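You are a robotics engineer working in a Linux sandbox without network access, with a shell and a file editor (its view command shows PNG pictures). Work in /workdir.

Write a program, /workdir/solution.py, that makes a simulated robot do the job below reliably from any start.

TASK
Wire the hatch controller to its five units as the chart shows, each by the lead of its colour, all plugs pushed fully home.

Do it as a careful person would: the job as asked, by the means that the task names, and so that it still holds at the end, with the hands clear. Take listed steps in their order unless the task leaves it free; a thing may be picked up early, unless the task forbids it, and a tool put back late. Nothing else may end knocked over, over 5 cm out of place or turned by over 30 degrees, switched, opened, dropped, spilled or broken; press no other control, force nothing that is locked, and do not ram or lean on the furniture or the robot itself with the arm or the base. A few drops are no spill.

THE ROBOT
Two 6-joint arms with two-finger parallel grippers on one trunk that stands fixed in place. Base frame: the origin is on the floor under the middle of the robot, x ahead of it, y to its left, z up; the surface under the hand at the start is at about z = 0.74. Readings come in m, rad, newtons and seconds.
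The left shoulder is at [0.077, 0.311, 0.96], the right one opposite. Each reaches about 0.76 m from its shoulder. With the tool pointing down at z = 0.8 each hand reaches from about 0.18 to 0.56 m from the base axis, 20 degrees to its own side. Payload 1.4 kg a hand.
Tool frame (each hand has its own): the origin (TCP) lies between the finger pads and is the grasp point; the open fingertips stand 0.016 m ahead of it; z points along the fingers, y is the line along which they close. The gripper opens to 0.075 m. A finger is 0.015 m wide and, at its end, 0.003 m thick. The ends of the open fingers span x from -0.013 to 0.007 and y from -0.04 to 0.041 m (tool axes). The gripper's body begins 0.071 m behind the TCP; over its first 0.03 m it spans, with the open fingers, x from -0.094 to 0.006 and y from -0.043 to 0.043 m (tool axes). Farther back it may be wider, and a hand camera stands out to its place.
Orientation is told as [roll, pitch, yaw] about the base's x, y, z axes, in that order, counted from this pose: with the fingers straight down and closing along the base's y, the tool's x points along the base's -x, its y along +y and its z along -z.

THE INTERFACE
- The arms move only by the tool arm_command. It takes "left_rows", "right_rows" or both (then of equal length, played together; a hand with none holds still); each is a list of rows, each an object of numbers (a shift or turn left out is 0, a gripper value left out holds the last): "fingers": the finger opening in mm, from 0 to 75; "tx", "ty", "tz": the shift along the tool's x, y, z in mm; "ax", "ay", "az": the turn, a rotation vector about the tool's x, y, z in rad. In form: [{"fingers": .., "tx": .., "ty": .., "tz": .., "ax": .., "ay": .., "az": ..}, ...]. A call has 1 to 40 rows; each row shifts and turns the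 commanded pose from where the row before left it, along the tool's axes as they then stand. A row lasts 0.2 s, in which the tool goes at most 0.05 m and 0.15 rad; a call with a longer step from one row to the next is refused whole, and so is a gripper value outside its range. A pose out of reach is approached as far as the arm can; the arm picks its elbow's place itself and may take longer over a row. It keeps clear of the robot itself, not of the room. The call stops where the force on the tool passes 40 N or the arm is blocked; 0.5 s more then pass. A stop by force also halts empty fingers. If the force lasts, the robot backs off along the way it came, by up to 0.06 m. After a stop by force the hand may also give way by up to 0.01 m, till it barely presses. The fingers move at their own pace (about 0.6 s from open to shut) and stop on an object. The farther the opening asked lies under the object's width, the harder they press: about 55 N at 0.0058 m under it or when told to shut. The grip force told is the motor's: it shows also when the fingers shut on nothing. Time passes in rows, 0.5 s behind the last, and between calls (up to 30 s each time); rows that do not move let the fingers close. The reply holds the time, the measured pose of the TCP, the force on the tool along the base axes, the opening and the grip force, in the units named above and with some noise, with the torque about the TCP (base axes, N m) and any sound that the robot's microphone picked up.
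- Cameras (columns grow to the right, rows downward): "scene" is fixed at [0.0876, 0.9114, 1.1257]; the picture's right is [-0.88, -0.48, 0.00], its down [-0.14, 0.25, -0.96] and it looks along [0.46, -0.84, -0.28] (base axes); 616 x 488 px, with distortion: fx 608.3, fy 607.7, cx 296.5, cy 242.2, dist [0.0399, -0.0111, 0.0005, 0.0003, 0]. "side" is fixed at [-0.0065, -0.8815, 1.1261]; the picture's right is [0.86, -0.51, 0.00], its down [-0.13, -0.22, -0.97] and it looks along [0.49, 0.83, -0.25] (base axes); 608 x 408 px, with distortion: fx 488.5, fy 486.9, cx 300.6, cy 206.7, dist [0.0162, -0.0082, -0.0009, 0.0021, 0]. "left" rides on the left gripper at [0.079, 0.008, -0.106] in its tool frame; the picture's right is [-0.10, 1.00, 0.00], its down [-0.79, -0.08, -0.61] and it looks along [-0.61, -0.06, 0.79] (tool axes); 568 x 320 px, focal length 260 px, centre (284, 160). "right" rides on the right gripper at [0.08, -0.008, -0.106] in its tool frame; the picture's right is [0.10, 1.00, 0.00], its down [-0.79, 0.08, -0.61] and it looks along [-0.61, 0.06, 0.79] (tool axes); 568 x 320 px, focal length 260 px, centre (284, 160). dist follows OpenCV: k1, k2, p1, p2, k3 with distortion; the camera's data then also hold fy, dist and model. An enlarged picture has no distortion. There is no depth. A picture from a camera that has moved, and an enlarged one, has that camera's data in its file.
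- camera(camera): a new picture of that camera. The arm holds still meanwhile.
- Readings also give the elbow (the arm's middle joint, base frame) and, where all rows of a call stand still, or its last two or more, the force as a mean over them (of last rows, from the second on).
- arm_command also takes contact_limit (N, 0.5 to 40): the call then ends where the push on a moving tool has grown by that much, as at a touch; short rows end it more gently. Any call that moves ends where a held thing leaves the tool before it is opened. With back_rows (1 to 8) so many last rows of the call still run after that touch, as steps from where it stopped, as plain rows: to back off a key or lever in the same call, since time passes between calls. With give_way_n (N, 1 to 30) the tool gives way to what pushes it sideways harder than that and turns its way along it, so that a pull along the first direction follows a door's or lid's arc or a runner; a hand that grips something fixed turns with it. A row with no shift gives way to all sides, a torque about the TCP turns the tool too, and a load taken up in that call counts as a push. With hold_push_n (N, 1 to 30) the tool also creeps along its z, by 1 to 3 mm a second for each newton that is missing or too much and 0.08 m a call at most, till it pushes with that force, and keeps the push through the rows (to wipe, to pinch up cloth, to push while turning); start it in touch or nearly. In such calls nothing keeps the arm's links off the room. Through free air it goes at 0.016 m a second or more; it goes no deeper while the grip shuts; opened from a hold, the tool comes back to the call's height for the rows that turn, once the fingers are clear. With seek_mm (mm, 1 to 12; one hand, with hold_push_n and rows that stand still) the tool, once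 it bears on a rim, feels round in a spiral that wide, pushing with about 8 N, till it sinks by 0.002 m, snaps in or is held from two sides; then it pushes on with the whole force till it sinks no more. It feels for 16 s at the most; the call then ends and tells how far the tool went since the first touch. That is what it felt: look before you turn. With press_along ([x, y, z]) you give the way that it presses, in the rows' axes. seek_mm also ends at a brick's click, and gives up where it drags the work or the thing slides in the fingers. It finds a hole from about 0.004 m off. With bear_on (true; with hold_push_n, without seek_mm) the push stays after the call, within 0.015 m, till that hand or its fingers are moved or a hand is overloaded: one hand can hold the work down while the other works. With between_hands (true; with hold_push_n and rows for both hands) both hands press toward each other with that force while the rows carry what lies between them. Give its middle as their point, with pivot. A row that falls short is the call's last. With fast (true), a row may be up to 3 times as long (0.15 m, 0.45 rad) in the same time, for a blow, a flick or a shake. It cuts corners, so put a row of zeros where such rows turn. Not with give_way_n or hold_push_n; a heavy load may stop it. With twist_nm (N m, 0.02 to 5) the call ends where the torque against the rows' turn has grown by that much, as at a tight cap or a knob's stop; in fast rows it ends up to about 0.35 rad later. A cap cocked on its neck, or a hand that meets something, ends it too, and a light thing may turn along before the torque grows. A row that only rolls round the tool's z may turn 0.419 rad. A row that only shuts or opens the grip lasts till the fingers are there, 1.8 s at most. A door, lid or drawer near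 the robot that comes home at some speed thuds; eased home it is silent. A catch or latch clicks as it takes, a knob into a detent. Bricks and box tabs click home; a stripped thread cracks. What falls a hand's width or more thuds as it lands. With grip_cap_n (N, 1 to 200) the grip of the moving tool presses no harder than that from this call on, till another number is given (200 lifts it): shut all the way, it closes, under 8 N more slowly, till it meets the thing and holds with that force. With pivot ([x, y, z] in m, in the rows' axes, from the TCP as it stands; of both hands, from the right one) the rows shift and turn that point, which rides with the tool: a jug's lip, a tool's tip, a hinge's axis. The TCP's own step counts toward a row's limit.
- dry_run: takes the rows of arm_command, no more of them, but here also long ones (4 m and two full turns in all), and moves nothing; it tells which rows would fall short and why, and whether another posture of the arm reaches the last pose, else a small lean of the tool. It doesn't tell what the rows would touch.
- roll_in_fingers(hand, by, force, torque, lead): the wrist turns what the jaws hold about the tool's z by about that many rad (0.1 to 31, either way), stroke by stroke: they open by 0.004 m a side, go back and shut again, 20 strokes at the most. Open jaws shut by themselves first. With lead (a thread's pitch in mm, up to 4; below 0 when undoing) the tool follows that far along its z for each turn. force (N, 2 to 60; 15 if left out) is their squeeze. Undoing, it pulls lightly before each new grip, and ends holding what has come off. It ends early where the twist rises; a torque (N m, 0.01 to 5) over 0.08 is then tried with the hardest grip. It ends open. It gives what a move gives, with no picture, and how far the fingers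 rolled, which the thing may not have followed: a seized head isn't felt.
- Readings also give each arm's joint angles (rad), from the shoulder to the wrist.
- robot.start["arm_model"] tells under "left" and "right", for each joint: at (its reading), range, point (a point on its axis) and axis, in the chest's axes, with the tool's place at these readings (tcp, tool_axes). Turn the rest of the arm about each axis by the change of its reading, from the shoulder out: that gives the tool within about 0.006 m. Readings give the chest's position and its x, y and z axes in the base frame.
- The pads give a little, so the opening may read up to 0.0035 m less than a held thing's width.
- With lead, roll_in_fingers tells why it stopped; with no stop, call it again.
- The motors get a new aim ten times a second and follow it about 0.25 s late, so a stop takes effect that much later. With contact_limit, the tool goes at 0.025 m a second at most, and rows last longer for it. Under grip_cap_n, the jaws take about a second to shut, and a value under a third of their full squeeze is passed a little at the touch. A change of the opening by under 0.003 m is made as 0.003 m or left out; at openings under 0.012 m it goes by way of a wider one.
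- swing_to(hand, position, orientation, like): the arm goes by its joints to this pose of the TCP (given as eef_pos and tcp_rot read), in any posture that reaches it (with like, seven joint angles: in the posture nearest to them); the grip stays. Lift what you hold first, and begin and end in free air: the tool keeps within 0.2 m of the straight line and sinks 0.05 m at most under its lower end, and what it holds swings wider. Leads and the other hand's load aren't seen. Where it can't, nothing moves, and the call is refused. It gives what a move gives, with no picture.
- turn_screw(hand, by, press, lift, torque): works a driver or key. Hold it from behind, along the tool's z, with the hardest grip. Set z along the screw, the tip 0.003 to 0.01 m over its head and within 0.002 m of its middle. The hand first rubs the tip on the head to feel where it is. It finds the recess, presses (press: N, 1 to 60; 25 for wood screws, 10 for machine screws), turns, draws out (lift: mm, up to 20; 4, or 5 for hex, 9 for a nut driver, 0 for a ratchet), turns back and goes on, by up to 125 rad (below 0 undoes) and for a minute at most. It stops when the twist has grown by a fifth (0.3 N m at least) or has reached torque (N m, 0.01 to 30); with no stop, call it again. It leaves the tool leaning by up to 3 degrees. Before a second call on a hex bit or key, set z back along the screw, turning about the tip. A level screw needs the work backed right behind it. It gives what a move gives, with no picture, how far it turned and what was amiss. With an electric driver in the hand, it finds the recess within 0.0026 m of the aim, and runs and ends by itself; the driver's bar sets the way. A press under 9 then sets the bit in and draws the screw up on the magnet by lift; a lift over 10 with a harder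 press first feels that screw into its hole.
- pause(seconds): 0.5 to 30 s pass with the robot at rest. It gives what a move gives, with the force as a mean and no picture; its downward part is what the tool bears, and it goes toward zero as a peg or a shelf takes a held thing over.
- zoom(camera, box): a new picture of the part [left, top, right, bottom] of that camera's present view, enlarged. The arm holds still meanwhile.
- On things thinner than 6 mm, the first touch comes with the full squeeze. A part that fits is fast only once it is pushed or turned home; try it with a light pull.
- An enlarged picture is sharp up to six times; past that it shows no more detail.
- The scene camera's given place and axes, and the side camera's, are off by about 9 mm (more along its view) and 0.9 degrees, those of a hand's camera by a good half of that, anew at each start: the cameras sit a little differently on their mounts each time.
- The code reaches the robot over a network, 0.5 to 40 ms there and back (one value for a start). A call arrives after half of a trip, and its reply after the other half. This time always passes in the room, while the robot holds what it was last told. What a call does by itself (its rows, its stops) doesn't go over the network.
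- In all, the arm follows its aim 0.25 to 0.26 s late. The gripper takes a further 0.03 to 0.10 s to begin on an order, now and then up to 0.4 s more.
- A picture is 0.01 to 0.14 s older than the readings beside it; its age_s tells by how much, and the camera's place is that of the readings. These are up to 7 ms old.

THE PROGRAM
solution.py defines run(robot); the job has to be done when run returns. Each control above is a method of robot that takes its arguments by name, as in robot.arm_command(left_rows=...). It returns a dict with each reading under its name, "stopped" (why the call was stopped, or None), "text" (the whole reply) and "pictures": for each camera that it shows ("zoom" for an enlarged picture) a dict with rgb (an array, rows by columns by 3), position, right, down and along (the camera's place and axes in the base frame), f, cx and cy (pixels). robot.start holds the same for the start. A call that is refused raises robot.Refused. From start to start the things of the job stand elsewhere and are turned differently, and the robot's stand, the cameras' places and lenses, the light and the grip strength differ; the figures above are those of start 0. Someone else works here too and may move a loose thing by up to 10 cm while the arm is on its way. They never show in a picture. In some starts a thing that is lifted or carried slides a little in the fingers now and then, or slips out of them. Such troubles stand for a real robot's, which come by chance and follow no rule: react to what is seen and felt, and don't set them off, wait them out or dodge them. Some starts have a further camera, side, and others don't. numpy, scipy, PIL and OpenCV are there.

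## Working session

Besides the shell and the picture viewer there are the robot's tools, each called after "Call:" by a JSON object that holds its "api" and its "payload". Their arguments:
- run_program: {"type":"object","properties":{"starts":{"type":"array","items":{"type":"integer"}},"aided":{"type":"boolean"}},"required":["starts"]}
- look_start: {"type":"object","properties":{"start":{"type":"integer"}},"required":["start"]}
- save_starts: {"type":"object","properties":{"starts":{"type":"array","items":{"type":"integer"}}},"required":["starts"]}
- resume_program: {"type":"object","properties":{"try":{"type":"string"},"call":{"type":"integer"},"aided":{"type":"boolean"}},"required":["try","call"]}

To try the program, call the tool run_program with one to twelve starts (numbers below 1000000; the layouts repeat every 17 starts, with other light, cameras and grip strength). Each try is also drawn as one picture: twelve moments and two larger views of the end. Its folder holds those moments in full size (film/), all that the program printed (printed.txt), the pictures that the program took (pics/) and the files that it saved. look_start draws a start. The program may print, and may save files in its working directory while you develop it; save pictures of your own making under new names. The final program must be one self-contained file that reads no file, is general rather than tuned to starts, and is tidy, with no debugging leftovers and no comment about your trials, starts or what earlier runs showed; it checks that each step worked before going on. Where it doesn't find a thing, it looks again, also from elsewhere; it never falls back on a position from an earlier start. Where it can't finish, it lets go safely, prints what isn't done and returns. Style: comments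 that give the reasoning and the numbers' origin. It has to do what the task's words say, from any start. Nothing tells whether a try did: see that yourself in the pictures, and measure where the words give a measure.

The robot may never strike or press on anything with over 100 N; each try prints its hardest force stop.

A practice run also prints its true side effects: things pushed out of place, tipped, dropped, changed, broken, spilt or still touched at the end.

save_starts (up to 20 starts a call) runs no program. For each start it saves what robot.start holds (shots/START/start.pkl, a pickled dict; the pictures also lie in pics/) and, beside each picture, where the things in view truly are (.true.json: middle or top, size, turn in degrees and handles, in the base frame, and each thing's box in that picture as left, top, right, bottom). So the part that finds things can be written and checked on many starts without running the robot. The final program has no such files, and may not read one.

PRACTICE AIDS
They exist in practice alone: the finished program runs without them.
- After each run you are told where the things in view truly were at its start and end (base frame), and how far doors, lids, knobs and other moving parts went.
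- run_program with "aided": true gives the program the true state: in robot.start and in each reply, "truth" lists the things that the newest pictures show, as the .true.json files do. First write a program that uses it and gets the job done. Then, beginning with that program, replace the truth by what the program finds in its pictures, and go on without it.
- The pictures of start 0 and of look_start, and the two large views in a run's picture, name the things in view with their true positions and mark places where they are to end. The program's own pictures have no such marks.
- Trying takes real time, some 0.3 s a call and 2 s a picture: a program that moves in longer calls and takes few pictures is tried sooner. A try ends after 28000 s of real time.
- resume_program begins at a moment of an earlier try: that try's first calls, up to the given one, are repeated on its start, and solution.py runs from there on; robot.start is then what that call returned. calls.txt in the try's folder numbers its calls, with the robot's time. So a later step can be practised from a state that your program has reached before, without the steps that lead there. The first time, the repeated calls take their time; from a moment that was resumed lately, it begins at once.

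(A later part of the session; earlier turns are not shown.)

```bash
cd /workdir && ls parts dev | head -80 && cat dev/final.sh && grep -n "cost" parts/80_job* | head -20 && grep -n "count" parts/*.py parts/* 2>/dev/null | sort -u | head -30
```

```text
dev:
an.py
base0.py
body.pkl
build.sh
cals.pkl
ed.py
exp1.py
exp2.py
exp3.py
exp4.py
exp_common.py
final.sh
kfit.py
kfit0.pkl
kfit12.pkl
kfit13.pkl
kfit16.pkl
kin.py
lib.py
logwrap.py
main.py
main_r.py
mkresume.py
mock.py
mont.py
panels.pkl
parts_011
parts_013
parts_014
parts_016
parts_022
parts_023
parts_024
parts_028
py
rowtex.py
rowtex2.py
s.sh
sfm.py
sum.sh
t.sh
t_block.py
t_cal.py
t_edge.py
t_find.py
t_k.py
t_mask.py
t_mock.py
t_rec.py
t_rest.py
t_shape.py
t_slip.py
t_tow.py
tex.npy

parts:
00_head.py
10_geometry.py
20_panel.py
30_calibration.py
35_fingers.py
40_plugs.py
45_table.py
50_arm.py
60_grip.py
70_plugging.py
80_job.py
#!/bin/bash
# final.sh [out]: the tidy program
cd /workdir; cat parts/*.py | grep -vE '^\s*(trace|checkpoint)\(|# trace$' > ${1:-solution.py}
awk 'length>120{print FILENAME": "FNR": "length": "$0}' ${1:-solution.py}
145:        """Poses on the table in front of the row and beside it, and what cables near them cost."""
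163:    def staging_cost(self, name, mate, goals):
184:        cost = (0.15 * np.clip(0.5 - slack, 0, 0.8) + twist
186:        return cost + too_short + (other in self.table.home) * 3 * np.maximum(np.hypot(depth, apart) - 0.34, 0)
188:    def best_move(self, plug, place, goals, costs):
189:        """The cheapest of the goals to which a hand can take a plug: (cost, arm, holds, goal), or None."""
191:        order = np.argsort(costs)
192:        goals, costs = goals[order], costs[order]
195:            cheaper = costs + handicap < (best[0] if best else np.inf)
204:                    best = costs[open_to[first]] + handicap, arm, holds, goals[open_to[first]]
227:        cost, arm, holds, goal = move
228:        trace("SHIFT", plug.colour, arm.side, where(self, place), "->", where(self, goal), round(cost, 3), show(holds[0]))
236:        goals, costs = self.places_to_lay(plug, mate)
239:        return self.best_move(plug, place, goals[near], (costs + 2 * off + 0.05 * np.abs(tool_yaw(goals)))[near])
299:            goals, costs = self.places_to_lay(plug, mate)
300:            costs += self.staging_cost(name, self.cal.socket(other) if other in self.table.home else mate, goals)
301:            move = self.best_move(plug, place, goals, costs)
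316:        goals, costs = self.places_to_lay(plug, None)
317:        costs += norm((goals - place)[:, :3, 3]) + 0.1 * np.abs(wrap(tool_yaw(goals) - heading(place)))
321:        goals = goals[np.argsort(costs)]
parts/10_geometry.py:153:        # cx, cy count from the picture's corner, array indices from the first pixel's middle.
parts/10_geometry.py:189:    """Where the parabola through three samples has its top, counted from the middle one."""
parts/30_calibration.py:35:    weight = 1 / np.hypot(sigmas, norm(ideal - slopes) / tolerance)   # Cauchy: strays count little
parts/40_plugs.py:175:    Gives the pose, the share of the outline in view that agrees with it, and that part's count.
parts/40_plugs.py:203:    count, labels, _, middles = cv2.connectedComponentsWithStats(cores)
parts/40_plugs.py:205:    for label in range(1, count):
parts/40_plugs.py:278:    place, share, count = best(fits(spot, (0, 0, 0), doubt))
parts/40_plugs.py:289:            place, share, count = best(tumbled)
parts/40_plugs.py:290:    trace("recognise", plug.colour, spot, flat, share, count, view=view, plug=plug, place=place, spot=spot)
parts/40_plugs.py:291:    return (place, share) if share > 0.55 and count > 50 else (None, 0)
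parts/45_table.py:92:    """Which points have a lead in every view that shows them; the leads of the exempt plugs don't count."""
parts/50_arm.py:12:TURN_LEVER = 0.33   # m of step that count as 1 rad of turn: the ratio of a row's two limits
parts/50_arm.py:157:            count = int(distance(self.chain.forward(before), self.chain.forward(after)) / LONGEST) + 1
parts/50_arm.py:158:            spaced += list(np.linspace(before, after, count + 1)[1:])
parts/50_arm.py:175:        """Rows count from the last commanded pose, so any aims can be told as rows."""
parts/50_arm.py:274:        count = self.cal.add(look) or self.cal.add(look, 15.0)
parts/50_arm.py:276:        return count
parts/50_arm.py:87:        """For many poses at once, what is left to the nearest joint limit (rad); 0.1 m of reach count as 1 rad."""
parts/60_grip.py:65:    place, share, count = fit_loose_plug(plug, expected, view, LYING, (5, 3, 2, 1, 0.6))
parts/60_grip.py:66:    trace("close", plug.colour, round(share, 2), count, six(inverse(expected) @ place), view=view, plug=plug, place=place)
parts/60_grip.py:67:    if share < 0.85 or count < 50:
parts/60_grip.py:69:        fits = [(place, share)] if share > 0.55 and count > 50 else []
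parts/70_plugging.py:101:    place, share, count = fit_plug(plug, socket, view, SEATED, (5, 3, 2, 1, 0.6))
parts/70_plugging.py:102:    trace("seated", name, six(inverse(socket) @ place), round(share, 2), count, view=view, plug=plug, place=place)
parts/70_plugging.py:105:    return -edges[:, 0].min() - shade if share > 0.35 and count > 30 else np.inf
parts/70_plugging.py:24:    place, share, count = fit_plug(plug, expected, view, HELD)
parts/70_plugging.py:27:        place, share, count = other
parts/70_plugging.py:28:    trace("held", plug.colour, six(inverse(expected) @ place), round(share, 2), count, arm.opening / MM, view=view, plug=plug, place=place, tool=arm.tool, held=held, opening=arm.opening)
parts/70_plugging.py:55:    except Hindered:   # a hard push on a plug that is home can count as blocked; what follows checks on it
parts/80_job.py:111:    def find(self, plug, count):
```

```bash
cd /workdir && dev/final.sh /tmp/f.py && wc /tmp/f.py && sed -n 1,520p /tmp/f.py
```

```text
  2066  14409 107845 /tmp/f.py
"""Wire the hatch controller to its five units.

The joints read some degrees off, while a socket takes a plug from about 1 mm off. So each arm is first
calibrated by sight against the fronts of the boxes, and every later look at them refines that. Then,
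socket by socket, a plug is found by its colour and shape, moved to where an arm can take it the right
way round if need be, held by its grip, brought to the hole by sight and pushed till it snaps. At the
end all ten are inspected, and any that isn't home is done again.
"""
from collections import namedtuple
from functools import cached_property
from itertools import product

import numpy as np
import cv2
from scipy.spatial.transform import Rotation

MM = 0.001
DEG = np.pi / 180
SIDES = ("left", "right")
UP = np.array([0.0, 0.0, 1.0])


class Hindered(Exception):
    """A step didn't work out. The job then clears the hands, looks again and tries anew."""


# ---------------------------------------------------------------- geometry
# Poses are 4x4 matrices. Lengths are in metres unless a comment says mm.

FINGERS_DOWN = np.diag([-1.0, 1.0, -1.0])   # tool axes at roll = pitch = yaw = 0


def norm(v):
    return np.linalg.norm(v, axis=-1)


def wrap(angle):
    return (angle + np.pi) % (2 * np.pi) - np.pi


def skew(v):
    """Matrices K with K @ w == cross(v, w), for one vector or many."""
    v = np.asarray(v, float)
    k = np.zeros(v.shape[:-1] + (3, 3))
    k[..., 2, 1], k[..., 0, 2], k[..., 1, 0] = v[..., 0], v[..., 1], v[..., 2]
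    return k - np.swapaxes(k, -1, -2)


def turn(vector):
    """Rotation matrix of a rotation vector."""
    angle = float(np.sqrt(np.dot(vector, vector)))
    if angle < 1e-12:
        return np.eye(3)
    k = skew(np.asarray(vector) / angle)
    return np.eye(3) + np.sin(angle) * k + (1 - np.cos(angle)) * k @ k


def turn_vector(matrix):
    return Rotation.from_matrix(matrix).as_rotvec()


def pose(position=(0, 0, 0), axes=np.eye(3)):
    t = np.eye(4)
    t[:3, :3], t[:3, 3] = axes, position
    return t


def level_pose(position, yaw):
    return pose(position, turn(yaw * UP))


def inverse(t):
    return pose(-t[:3, :3].T @ t[:3, 3], t[:3, :3].T)


def carry(t, points):
    """Points given in frame t, told in the frame that t is given in."""
    return np.asarray(points) @ t[:3, :3].T + t[:3, 3]


def raised(t, height):
    return pose(height * UP) @ t


def heading(t):
    return np.arctan2(t[1, 0], t[0, 0])


def unrolled(t):
    """The pose turned about its x axis till its y axis is level."""
    return t @ pose(axes=turn((-np.arctan2(t[2, 1], t[2, 2]), 0, 0)))


class Chain:
    """Kinematics of one arm, from the arm_model of the start readings."""

    JOINTS = [0, 1, 3, 4, 5, 6]   # the third of the seven readings is a locked joint
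    STRAIGHT = np.array([0, 0, 90, 0, 90, 0]) * DEG   # the upper arm upright, forearm and fingers ahead

    def __init__(self, start, side):
        model = start["arm_model"][side]
        chest = pose(start["chest position"], np.transpose(start["chest axes"]))
        self.home = np.array(model["at"])[self.JOINTS]
        self.low, self.high = np.array(model["range"])[self.JOINTS].T
        self.points = carry(chest, model["point"])[self.JOINTS]
        axes = np.array(model["axis"])[self.JOINTS] @ chest[:3, :3].T
        self.axes = axes / norm(axes)[:, None]
        self.skews = skew(self.axes)
        tool_axes = turn(turn_vector(np.transpose(model["tool_axes"])))
        self.tool = chest @ pose(model["tcp"], tool_axes)

    def links(self, q):
        """Tool pose, and a point on and the direction of each joint axis."""
        by = (q - self.home)[:, None, None]
        turns = np.eye(3) + np.sin(by) * self.skews + (1 - np.cos(by)) * self.skews @ self.skews
        axes, shift = np.eye(3), np.zeros(3)
        points, directions = np.empty((6, 3)), np.empty((6, 3))
        for i in range(6):
            points[i], directions[i] = axes @ self.points[i] + shift, axes @ self.axes[i]
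            axes = axes @ turns[i]
            shift = points[i] - axes @ self.points[i]
        return pose(shift, axes) @ self.tool, points, directions

    def forward(self, q):
        return self.links(q)[0]

    def postures(self, tools):
        """Angles, elbow up, for many tool poses at once, and the length of arm that each leaves unused.

        The base turns the arm's plane, three joints pitch in that plane, then the hand yaws and rolls.
        """
        straight, (base, shoulder, elbow, wrist, knuckle, _), axes = self.links(self.STRAIGHT)
        centre = np.r_[knuckle[0], wrist[1:]]   # where the last two axes cross
        upper, fore, hand = norm(np.diff([shoulder, elbow, wrist, centre], axis=0))
        moves = tools @ inverse(straight)
        target = (moves @ np.r_[centre, 1])[..., :3] - base
        bearing = np.arctan2(target[..., 1], target[..., 0])
        level = (moves[..., 0, :] + 1j * moves[..., 1, :]) * np.exp(-1j * bearing)[..., None]
        pitch = np.arctan2(-moves[..., 2, 0], level.real[..., 0])
        yaw = np.arcsin(np.clip(level.imag[..., 0], -1, 1))
        roll = np.arctan2(-level.imag[..., 2], level.imag[..., 1])
        out = norm(target[..., :2]) - (shoulder - base)[0] - hand * np.cos(pitch)
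        up = target[..., 2] - (shoulder - base)[2] + hand * np.sin(pitch)
        span = np.hypot(out, up)
        at_shoulder, at_wrist = (np.arccos(np.clip((span ** 2 + near ** 2 - far ** 2) / (2 * span * near), -1, 1))
                                 for near, far in ((upper, fore), (fore, upper)))
        lean, bend = np.arctan2(out, up) - at_shoulder, at_shoulder + at_wrist + np.arcsin((wrist - elbow)[2] / fore)
        angles = (bearing * axes[0, 2], lean, bend, np.pi / 2 + pitch - lean - bend,
                  np.pi / 2 + yaw * axes[4, 2], roll * axes[5, 0])
        return np.stack(angles, axis=-1), upper + fore - span

    def solve(self, target, q, limits=(-np.inf, np.inf)):
        """Damped Newton steps from q; gives the angles and how far they miss (m)."""
        lever = 0.3   # weighs a turn as the shift that it gives at a forearm's length
        for _ in range(40):
            tool, points, axes = self.links(q)
            miss = np.r_[target[:3, 3] - tool[:3, 3],
                         lever * turn_vector(target[:3, :3] @ tool[:3, :3].T)]
            if norm(miss) < 1e-5:
                break
            jac = np.vstack([np.cross(axes, tool[:3, 3] - points).T, lever * axes.T])
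            step = np.linalg.solve(jac.T @ jac + 1e-4 * np.eye(6), jac.T @ miss)
            moved = np.clip(q + step * min(1.0, 0.5 / np.abs(step).max()), *limits)
            if norm(moved - q) < 1e-5:
                break
            q = moved
        return q, float(norm(miss))


class Shot:
    """One picture of a hand camera, whole or enlarged."""

    def __init__(self, picture):
        self.rgb = np.asarray(picture["rgb"])
        self.grey = self.rgb.astype(np.float32).mean(axis=2)
        self.f = float(picture["f"])
        # cx, cy count from the picture's corner, array indices from the first pixel's middle.
        self.centre = np.array([picture["cx"], picture["cy"]], float) - 0.5
        self.size = np.array(self.rgb.shape[1::-1])

    def pixels(self, seen):
        """Pixels of points given in the camera's frame."""
        return self.centre + self.f * seen[..., :2] / np.maximum(seen[..., 2:], 1e-3)

    def slopes(self, pixels):
        return (np.asarray(pixels) - self.centre) / self.f

    def rays(self, pixels):
        slopes = self.slopes(pixels)
        rays = np.concatenate([slopes, np.ones_like(slopes[..., :1])], axis=-1)
        return rays / norm(rays)[..., None]

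    def shows(self, pixels, margin=2):
        return np.all((pixels >= margin) & (pixels <= self.size - 1 - margin), axis=-1)


def sample(image, pixels):
    """Bilinear samples of an image on a 2-D array of pixel places."""
    return cv2.remap(image, np.asarray(pixels, np.float32), None, cv2.INTER_LINEAR,
                     borderMode=cv2.BORDER_REPLICATE)


def blur(image, sigma):
    return cv2.GaussianBlur(image, (0, 0), max(float(sigma), 0.3))


def disc(diameter):
    size = 2 * max(int(round((diameter - 1) / 2)), 0) + 1
    return cv2.getStructuringElement(cv2.MORPH_ELLIPSE, (size, size))


def peak_shift(before, at, after):
    """Where the parabola through three samples has its top, counted from the middle one."""
    return 0.5 * (before - after) / np.minimum(before - 2 * at + after, -1e-9)


# ---------------------------------------------------------------- the row of boxes
# The six boxes are bolted down with their fronts in one plane, the "panel". Its frame has the
# origin in the mouth of port 3, x into the sockets and z up. Places on the fronts are (u, v) in mm,
# to the right and upward; they are the equipment's dimensions, measured in rectified close-ups.

SOCKET_HEIGHT = 38 * MM   # of all ten sockets, over the table
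SOCKETS = {               # u, and the hole's diameter or its width and height
    "LAMP": (-300, (6.5,)), "SENSOR": (-222, (4.5,)), "MOTOR": (-150, (6.5,)),
    "port 1": (-76, (6.5,)), "port 2": (-38, (4.5,)), "port 3": (0, (6.5,)),
    "port 4": (38, (13.2, 5.7)), "port 5": (76, (13.0, 9.0)),
    "SCREEN": (180, (13.0, 9.0)), "READER": (295, (13.2, 5.7)),
}
DIGITS = {                # the pen strokes, 2 mm wide, of the number 20 mm over each port
    "port 1": [(-2.4, 3.8), (0.3, 4.8), (0.3, -4.6), (-2.5, -4.6), (2.9, -4.6)],
    "port 2": [(-2.8, 3.5), (-1.2, 4.8), (1.1, 4.7), (2.4, 3.4), (2.1, 1.2), (-1.9, -2.5),
               (-3.0, -4.4), (2.6, -4.6)],
    "port 3": [(-2.6, 3.9), (-0.6, 5.1), (1.9, 4.4), (2.4, 2.3), (0.3, 0.3), (2.7, -1.5),
               (2.1, -3.9), (-0.7, -4.7), (-2.8, -3.3)],
    "port 4": [(1.8, -4.5), (1.4, 5.2), (-3.8, -2.0), (3.1, -2.4)],
    "port 5": [(2.0, 4.9), (-2.6, 4.7), (-2.8, 0.6), (1.1, 1.1), (2.8, -0.8), (2.1, -3.8),
               (-0.7, -4.7), (-2.9, -3.5)],
}


def on_front(u, v):
    """Panel coordinates of places (u, v) on the fronts."""
    u, v = np.broadcast_arrays(u, v)
    return np.stack([np.zeros(u.shape), -u * MM, v * MM], axis=-1)


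def box_distance(points, half, radius):
    """Signed distance from a box with rounded edges, in two or three dimensions."""
    d = np.abs(points) - (np.asarray(half) - radius)
    return norm(np.maximum(d, 0)) + np.minimum(d.max(axis=-1), 0) - radius


def draw_front(name, du, v):
    """How the front looks round one socket (0 dark to 1 light), du mm to the right of it."""
    places = np.stack([du, v], axis=-1)
    size = np.array(SOCKETS[name][1])
    dark = norm(places) - size[0] / 2 if len(size) == 1 else box_distance(places, size / 2, 0)
    if name in DIGITS:
        stroke = np.array(DIGITS[name]) + (0, 20)
        for a, b in zip(stroke, stroke[1:]):
            along = np.clip((places - a) @ (b - a) / norm(b - a) ** 2, 0, 1)
            dark = np.minimum(dark, norm(places - a - along[..., None] * (b - a)) - 1)
    elif name != "LAMP":   # the dark units have a light patch and a light label; the lamp is light
        light = np.minimum(box_distance(places - (0, 0.1), (13.07, 10.15), 3.5),
                           box_distance(places - (0, -23.1), (17.12, 7.17), 0))
        dark = np.minimum(dark, -light)
    return np.clip(0.5 + dark / 0.3, 0, 1).astype(np.float32)


def list_marks():
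    """Small windows (socket, du, v, half width, half height) that can each be found alone."""
    marks = []
    for name, (_, size) in SOCKETS.items():
        marks.append((name, 0, 0, size[0] / 2 + 2.5, size[-1] / 2 + 2.5))
        if name in DIGITS:
            marks.append((name, 0, 20, 6, 7.5))
        elif name != "LAMP":
            for way in (-1, 1):
                marks += [(name, 12 * way, 0, 3.5, 12.5), (name, 17.3 * way, -23, 2, 9.5)]
    return marks


MARKS = list_marks()


def grid(half_width, half_height, step):
    """Offsets (to the right, upward) of a picture's samples from its middle."""
    columns, rows = int(round(half_width / step)), int(round(half_height / step))
    return np.meshgrid(np.arange(-columns, columns + 1) * step, np.arange(rows, -rows - 1, -1) * step)


def match_marks(shots, panel, reach, marks=MARKS):
    """Find marks within reach mm of where the panel's pose in the camera's frame puts them.

    Gives {mark: (point on the panel, slopes of the ray to it, their standard deviation)}.
    """
    step, found = 0.25, {}
    for mark in marks:
        name, du, v, half_width, half_height = mark
        u = SOCKETS[name][0] + du
        seen = carry(panel, on_front(u, v))
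        if seen[2] < 0.05 or seen @ panel[:3, 0] < 0.4 * norm(seen):   # behind, or too grazing
            continue
        corners = carry(panel, on_front(u + half_width * np.array([-1, 1, 1, -1]),
                                        v + half_height * np.array([1, 1, -1, -1])))
        showing = [s for s in shots if s.shows(s.pixels(corners)).all()]
        if not showing:
            continue
        shot = max(showing, key=lambda s: s.f)
        pixel = seen[2] / shot.f / MM
        if pixel > 1.6:
            continue
        gu, gv = grid(half_width, half_height, step)
        pattern = blur(draw_front(name, du + gu, v + gv), 0.65 * pixel / step)
        gu, gv = grid(gu.max() + reach, gv.max() + reach, step)
        patch = sample(shot.grey, shot.pixels(carry(panel, on_front(u + gu, v + gv))))
        score = cv2.matchTemplate(blur(patch, 0.6), blur(pattern, 0.6), cv2.TM_CCOEFF_NORMED)
        row, col = np.unravel_index(score.argmax(), score.shape)
        inner = 0 < row < score.shape[0] - 1 and 0 < col < score.shape[1] - 1
        window = patch[row:row + pattern.shape[0], col:col + pattern.shape[1]]
        # A finger, plug or cable over the mark spoils the likeness or the contrast.
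        if not inner or score[row, col] < 0.88 or window.std() < 0.3 * pattern.std() * window.mean():
            continue
        shift_u = (col + peak_shift(*score[row, col - 1:col + 2]) - score.shape[1] // 2) * step
        shift_v = (score.shape[0] // 2 - row - peak_shift(*score[row - 1:row + 2, col])) * step
        ray = carry(panel, on_front(u + shift_u, v + shift_v))
        sigma = np.hypot(0.15 / shot.f, 0.06 * MM / seen[2])   # the picture's and the model's share
        found[mark] = (on_front(u, v), ray[:2] / ray[2], sigma)
    return found


def find_controller(shot, camera):
    """Search a picture for the controller's five holes and numbers.

    The camera's read pose can be 6 degrees off, so the fronts are tried at several rolls as well
    as distances and yaws. Gives the likeness and the panel's pose as this camera pose sees it.
    """
    step = 1.6
    du, v = grid(88, 19.2, step / 4)
    pattern = np.min([draw_front(n, du - SOCKETS[n][0], v + 10) for n in DIGITS], axis=0)
    pattern = blur(1 - pattern, 1.6 * 4 / step)[::4, ::4]
    # Thin dark things against their ground, whatever the light.
    ground = cv2.morphologyEx(shot.grey, cv2.MORPH_CLOSE, disc(shot.f * 0.05))
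    ink = blur(np.clip(1 - shot.grey / (ground + 1), 0, 0.6), shot.f * 0.005)
    u, v = grid(320, 70, step)
    places, best = on_front(u, v), (-1.0, None)
    for distance in np.geomspace(0.17, 0.42, 38):
        for roll in np.arange(-10, 10.1, 2) * DEG:
            for yaw in (-7 * DEG, 0, 7 * DEG):
                origin = (camera[0, 3] + distance, camera[1, 3], TABLE_GUESS + SOCKET_HEIGHT)
                plane = pose(origin, turn(yaw * UP) @ turn((roll, 0, 0)))
                flat = sample(ink, shot.pixels(carry(inverse(camera) @ plane, places)))
                score = cv2.matchTemplate(flat, pattern, cv2.TM_CCOEFF_NORMED)
                row, col = np.unravel_index(score.argmax(), score.shape)
                if score[row, col] > best[0]:
                    middle = row + pattern.shape[0] // 2, col + pattern.shape[1] // 2
                    best = float(score[row, col]), plane @ pose(on_front(u[middle], v[middle] - 10))
    return best


# ---------------------------------------------------------------- calibration by sight
# The joints read a few degrees off and the cameras sit some millimetres off, anew at each start.
# Every look at the panel is kept, and all are fitted together with these unknowns.

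TABLE_GUESS = 0.74
# Standard deviations before anything is seen: the brief's 2 to 6 degrees, which lie mostly in the
# base and wrist joints, and its figures for a hand camera's mount.
JOINT_DOUBT = np.array([2.0, 0.8, 0.8, 3.0, 2.0, 3.0]) * DEG
MOUNT_DOUBT = np.array([6 * MM] * 3 + [0.35 * DEG] * 3)
PANEL_DOUBT = np.array([0.3, 0.3, 2 * MM, 20 * DEG])
# What is left from one posture to the next: play in the gears, by joint.
PLAY = np.array([0.08, 0.04, 0.04, 0.08, 0.1, 0.12]) * DEG
# The links bend under their weight: rad per N m about each joint, and masses (kg) for that torque.
BENDING = np.array([0, 0.05, 0.03, 0.4, 0.8, 0.8]) * DEG
LINK_MASSES = np.array([0, 1.5, 1.0, 0.45, 0.4, 0.7])
# The point of a fingertip that the hand camera sees foremost: tool x, y past the opening, z.
FINGERTIP = np.array([5.5, 2.3, 17.0]) * MM


class Look:
    """What one hand camera saw while its arm stood still."""

    def __init__(self, side, q, opening):
        self.side, self.q, self.opening = side, q, opening
        self.shots, self.marks = [], {}
        self.play = np.zeros(6)


def ray_residuals(camera, points, slopes, sigmas, tolerance):
    """Weighted misses of rays, and their derivative by a shift of the points."""
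    seen = carry(inverse(camera), points)
    ideal = seen[:, :2] / seen[:, 2:]
    weight = 1 / np.hypot(sigmas, norm(ideal - slopes) / tolerance)   # Cauchy: strays count little
    by_seen = np.concatenate([np.broadcast_to(np.eye(2), (len(seen), 2, 2)), -ideal[:, :, None]], axis=2)
    by_point = by_seen @ camera[:3, :3].T * (weight / seen[:, 2])[:, None, None]
    return ((ideal - slopes) * weight[:, None]).ravel(), by_point


class Calibration:
    """Where the tools, the cameras and the panel truly are."""

    def __init__(self, start):
        self.chains = {s: Chain(start, s) for s in SIDES}
        self.given_mounts = {}
        for side in SIDES:
            p = start["pictures"][side]
            axes = turn(turn_vector(np.column_stack([p["right"], p["down"], p["along"]])))
            self.given_mounts[side] = inverse(self.chains[side].tool) @ pose(p["position"], axes)
        # For each arm six joint offsets and the mount's shift and turn; then the panel's x, y, z, yaw.
        self.expected = np.r_[np.zeros(24), 0.5, 0.0, TABLE_GUESS + SOCKET_HEIGHT, 0.0]
        self.doubt = np.r_[np.tile(np.r_[JOINT_DOUBT, MOUNT_DOUBT], 2), PANEL_DOUBT]
        self.values = self.expected.copy()
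        self.looks = []
        self.fingertips = {}   # side: (points in the tool's frame, slopes, standard deviations)

    def arm_values(self, side):
        return self.values[12 * SIDES.index(side):][:12]

    @property
    def panel(self):
        return level_pose(self.values[24:27], self.values[27])

    @property
    def table(self):
        return self.values[26] - SOCKET_HEIGHT

    def socket(self, name):
        return self.panel @ pose(on_front(SOCKETS[name][0], 0))

    def mount(self, side):
        values = self.arm_values(side)
        given = self.given_mounts[side]
        return pose(given[:3, 3] + values[6:9], turn(values[9:12]) @ given[:3, :3])

    def joint_errors(self, side, q):
        """True less read joint angles."""
        tool, points, axes = self.chains[side].links(q)
        centres = (points + np.vstack([points[1:], tool[:3, 3]])) / 2
        levers = np.triu(np.einsum("ijk,ik->ij", centres - points[:, None], axes @ skew(UP)))
        return self.arm_values(side)[:6] + BENDING * 9.81 * (levers @ LINK_MASSES)

    def links(self, side, q, play=0.0):
        return self.chains[side].links(q + self.joint_errors(side, q) + play)

    def tool(self, look):
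        return self.links(look.side, look.q, look.play)[0]

    def camera(self, look):
        return self.tool(look) @ self.mount(look.side)

    def _linearise(self, look, tolerance):
        points, slopes, sigmas = (np.array(a) for a in zip(*look.marks.values()))
        tool, pivots, axes = self.links(look.side, look.q, look.play)
        camera, panel = tool @ self.mount(look.side), self.panel
        points = carry(panel, points)
        miss, by_point = ray_residuals(camera, points, slopes, sigmas, tolerance)
        moves = np.zeros((len(points), 3, 28))   # of each point relative to the camera
        first = 12 * SIDES.index(look.side)
        moves[:, :, first:first + 6] = np.cross(points[:, None] - pivots, axes).transpose(0, 2, 1)
        moves[:, :, first + 6:first + 9] = -tool[:3, :3]
        moves[:, :, first + 9:first + 12] = skew(points - camera[:3, 3]) @ tool[:3, :3]
        moves[:, :, 24:27] = np.eye(3)
        moves[:, :, 27] = np.cross(UP, points - panel[:3, 3])
        return miss, (by_point @ moves).reshape(-1, 28), first

    def fit(self, tolerances=(3, 2)):
        """One Gauss-Newton step per tolerance (in standard deviations) for stray matches."""
        for tolerance in tolerances:
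            normal = np.diag(self.doubt ** -2)
            slope = normal @ (self.values - self.expected)
            for side, (points, slopes, sigmas) in self.fingertips.items():
                mount, first = self.mount(side), 12 * SIDES.index(side) + 6
                miss, by_point = ray_residuals(mount, points, slopes, sigmas, 1e3)
                jac = np.concatenate([-by_point, by_point @ skew(points - mount[:3, 3])], 2).reshape(-1, 6)
                normal[first:first + 6, first:first + 6] += jac.T @ jac
                slope[first:first + 6] += jac.T @ miss
            plays = []
            for look in (k for k in self.looks if k.marks):
                # Each look's own play is eliminated (Schur complement), and recovered below.
                miss, jac, first = self._linearise(look, tolerance)
                own = jac[:, first:first + 6]
                spread = np.linalg.inv(own.T @ own + np.diag(PLAY ** -2))
                shared, own_slope = own.T @ jac, own.T @ miss + look.play / PLAY ** 2
                normal += jac.T @ jac - shared.T @ spread @ shared
                slope += jac.T @ miss - shared.T @ spread @ own_slope
                plays.append((look, spread, shared, own_slope))
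            step = -np.linalg.solve(normal, slope)
            self.values += step
            for look, spread, shared, own_slope in plays:
                look.play = look.play - spread @ (own_slope + shared @ step)

    def misses(self, look):
        """How far each mark of a look lies from the fitted model, in standard deviations."""
        panel = inverse(self.camera(look)) @ self.panel
        misses = {}
        for mark, (point, slopes, sigma) in look.marks.items():
            seen = carry(panel, point)
            misses[mark] = float(norm(seen[:2] / seen[2] - slopes) / sigma)
        return misses

    def add(self, look, reach=6.0):
        """Match the panel's marks in a look and take it into the fit; tells how many held."""
        if look not in self.looks:
            self.looks.append(look)
        look.marks = match_marks(look.shots, inverse(self.camera(look)) @ self.panel, reach)
        self.fit((12, 4, 2))
        held = {m: look.marks[m] for m, miss in self.misses(look).items() if miss < 5}
        look.marks = held if len(held) >= 3 else {}
        if not look.marks:
            look.play = np.zeros(6)
        self.fit((2,))
        return len(look.marks)

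    def add_first(self, look):
        """As add, for an arm of which nothing is known yet. Changes nothing if it fails."""
        camera = self.camera(look)
        likeness, panel = find_controller(look.shots[0], camera)
        on_controller = [m for m in MARKS if m[0] in DIGITS]
        look.marks = match_marks(look.shots, inverse(camera) @ panel, 5.0, on_controller)
        if likeness < 0.5 or len(look.marks) < 6:
```

```bash
cd /workdir && cat parts/70_plugging.py
```

```text
# ---------------------------------------------------------------- plugging in

# Doubt of a held plug's pose: the fingers fix its side position, yaw and roll, but it can slide and pitch.
HELD = (1.5 * MM, 0.5 * MM, 0.8 * MM, 0.6 * DEG, 3.5 * DEG, 1.2 * DEG)
# Doubt of the pose of a plug in a socket: only its depth is open.
SEATED = (5 * MM, 0.3 * MM, 0.2 * MM, 0.6 * DEG, 0.6 * DEG, 0.6 * DEG)
# Pushes (N): one that only seats the nose, one that drives it some way in if it has found the hole,
# and those that send it home. Push fits need up to 24 N; the arm stops at a reading of 40 N.
TOUCH, PROBE, HOME_PUSHES = 5, 13, (24, 28, 32)
HOME = 0.9 * MM   # three times the error of a plug's depth as it is seen; the latch takes within about 1 mm


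def measure_held(arm, plug, held):
    """The plug's pose in the tool's frame, by sight. It may have slid or pitched between the pads."""
    look, expected, pad = arm.look(False), arm.tool @ held, carry(inverse(held), PAD)
    shot = arm.enlarge(look, carry(expected, plug.middle), 4)
    view = View(shot, arm.camera, np.zeros(shot.grey.shape, np.uint8), arm.cal.table)
    slides = [pose(pad + (along * MM, 0, down * MM), turn((0, pitch * DEG, 0))) @ pose(-pad)
              for pitch, along, down in product((0, -16, 16), (0, -5, 5), (0, -3))]
    fits = [fit_plug(plug, expected @ slide, view, HELD, edge_test=any_contrast) for slide in slides]
    slid, contrast, _ = max(fits, key=lambda fit: fit[1])
    place, share, count = fit_plug(plug, expected, view, HELD)
    other = fit_plug(plug, slid, view, HELD, (1, 0.6))
    if contrast > 1.1 * fits[0][1] and other[1] > 1.1 * share:   # either test alone is misled by the fingers' shadow
        place, share, count = other
    trace("held", plug.colour, six(inverse(expected) @ place), round(share, 2), count, arm.opening / MM, view=view, plug=plug, place=place, tool=arm.tool, held=held, opening=arm.opening)
    # Even in the fingers' shade, 0.4 of the outline agrees. Pitched far, it is seen too nearly end on to aim it.
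    if share < 0.25 or place[:3, 0] @ expected[:3, 0] < np.cos(14 * DEG):
        raise Hindered(f"the {plug.colour} plug has shifted in the fingers")
    return inverse(arm.tool) @ place


def nose_offset(arm, plug, held, name):
    """Where the tip of the held plug is in the socket's frame, by sight of the panel."""
    look = arm.look_at_panel()
    if not arm.cal.place(look):
        raise Hindered(f"the surroundings of {name} are not to be seen")
    return carry(inverse(arm.cal.socket(name)) @ arm.cal.tool(look) @ held, (plug.nose, 0, 0))


def push(arm, name, force, advance):
    """Push along the socket's axis, following the plug by advance, and ease off.

    The joints are springs, so a force is commanded as the aims that it would take.
    """
    socket, start = arm.cal.socket(name), arm.tool
    rising = np.linspace(0, 1, 7)[1:]
    course = [(share, TOUCH + (force - TOUCH) * share) for share in rising] + [(1, force)] * 3
    course += [(1, force + (TOUCH - force) * share) for share in rising[1::2]]
    try:
        arm.send([arm.strained(pose(socket[:3, 0] * advance * share) @ start, socket[:3, 3], socket[:3, 0] * load)
                  for share, load in course])
    except Hindered:   # a hard push on a plug that is home can count as blocked; what follows checks on it
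        arm.anchor()


def enter(arm, plug, held, name):
    """Bring the nose into the hole; gives the plug's pose in the hand and how deep the nose is."""
    def facing(gap):
        return arm.cal.socket(name) @ pose((-plug.nose - gap, *(offset - drift))) @ inverse(held)

    offset, drift = np.zeros((2, 2))
    arm.move(facing(30 * MM), step=STEADY)
    # The holes take a nose from about 1 mm off, and the arm comes in within 0.7 mm on average. So if
    # the nose meets the front, the same aim is tried again before its neighbours.
    for offset in np.array([(0, 0)] * 3 + [(0, 1.5), (0, -1.5), (1.2, 0), (-1.2, 0), (0, 3)]) * MM:
        arm.learn(arm.look_at_panel())
        held = measure_held(arm, plug, held)
        if arm.clearance([facing(-plug.nose)], arm.opening) < 0:
            raise Hindered(f"the {plug.colour} plug has slid too far in the fingers")
        # A slow, steady approach keeps every joint sliding; small corrections would stick and jump.
        arm.move(facing(12 * MM), step=SLOW)
        arm.learn(arm.look_at_panel())
        arm.move(facing(3 * MM), step=SLOW)
        before = nose_offset(arm, plug, held, name)
        if norm(before - (-3 * MM, *(offset - drift))) > 10 * MM:   # friction leaves half of that at most
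            raise Hindered(f"something holds the {plug.colour} plug back")
        arm.move(facing(-5 * MM), step=SLOW, touching=True)
        socket = arm.cal.socket(name)
        arm.send([arm.strained(arm.tool, socket[:3, 3], socket[:3, 0] * TOUCH)])
        touched = nose_offset(arm, plug, held, name)
        push(arm, name, PROBE, 2 * MM)
        probed = nose_offset(arm, plug, held, name)
        trace("enter", name, (offset - drift) / MM, before / MM, touched / MM, probed / MM, arm.heard)
        gone_in = probed[0] > 4.5 * MM or probed[0] > max(touched[0] + 1.3 * MM, 1.5 * MM)
        if gone_in and norm(probed[1:]) < 4.5 * MM:   # farther off, the plug has only given way in the fingers
            return held, probed[0]
        drift += 0.35 * (before[1:] - offset)
        arm.move(pose(-10 * MM * socket[:3, 0]) @ arm.tool, facing(24 * MM), step=0.01)
    raise Hindered(f"the {plug.colour} plug doesn't go into {name}")


def standing_out(arm, look, plug, name):
    """How far the plug in a socket stands out from home, at its worse edge; infinite if none is seen there."""
    socket = arm.cal.socket(name)
    middle = carry(socket, plug.middle)
    shot = arm.enlarge(look, middle, min(norm(arm.camera[:3, 3] - middle) / 0.04, 6))
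    view = arm.table.view(look, shot, blocks=[])
    place, share, count = fit_plug(plug, socket, view, SEATED, (5, 3, 2, 1, 0.6))
    trace("seated", name, six(inverse(socket) @ place), round(share, 2), count, view=view, plug=plug, place=place)
    edges = carry(inverse(socket) @ place, [(0, way * plug.width / 2, 0) for way in (-1, 1)])
    shade = 1.2 * MM * (plug.colour == "white")   # before a light box, a white plug's shaded end is lost
    return -edges[:, 0].min() - shade if share > 0.35 and count > 30 else np.inf


def latched(arm):
    return arm.heard.rfind("snap") > arm.heard.rfind("pop")


def push_home(arm, plug, held, name, depth):
    """Push a plug whose nose is so deep in its socket ever harder, till it snaps; gives the depth reached."""
    for force in HOME_PUSHES:
        if not latched(arm):
            push(arm, name, force, max(plug.nose - depth, 0))
            depth = plug.nose if latched(arm) else nose_offset(arm, plug, held, name)[0]
            trace("push" if latched(arm) else "NOSNAP", force, (depth - plug.nose) / MM, arm.heard)
    arm.relax()
    return depth


def let_go(arm, plug, name):
    """Leave a plug in its socket and look at it from above; gives how far it stands out."""
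    arm.set_fingers(plug.width + 2 * LEEWAY)
    arm.move(pose((-3 * MM, 0, HOVER)) @ arm.tool, step=STEADY)
    look = arm.look_at_panel()
    arm.learn(look)
    short = standing_out(arm, look, plug, name)
    if short == np.inf and not latched(arm):
        arm.table.home.discard(name)
        raise Hindered(f"the {plug.colour} plug hasn't stayed in {name}")
    arm.table.home.add(name)
    return short


def reseat(arm, plug, name, short):
    """Take a plug that stands out of its socket anew, which frees it of the hand's strain, and push again."""
    trace("RESEAT", name, short / MM)
    place, hold = arm.cal.socket(name) @ pose((-short, 0, 0)), PLUGGING_HOLDS[0][0]
    arm.travel(raised(place @ holding(plug, hold), HOVER), fingers=opening_for(plug, hold))
    arm.move(raised(arm.tool, -HOVER / 2), step=STEADY)
    arm.learn(arm.look_at_panel())
    arm.heard = ""
    held = shut_on(arm, plug, place, hold)
    if held is not None:
        push_home(arm, plug, held, name, plug.nose - short)
    let_go(arm, plug, name)


def plug_in(arm, plug, held, name):
    """Push the held plug home, let go of it and see that it stays."""
    bring(arm, plug, held, arm.cal.socket(name) @ pose((-plug.nose - 30 * MM, 0, 0)))
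    arm.heard = ""
    held, depth = enter(arm, plug, held, name)
    if push_home(arm, plug, held, name, depth) < plug.nose - 2.5 * MM:   # let go, it would fall out
        raise Hindered(f"the {plug.colour} plug sticks in {name}")
    short = let_go(arm, plug, name)
    if not latched(arm) or 2 * HOME < short < np.inf:   # the snap is surer than the sight
        reseat(arm, plug, name, short)
```

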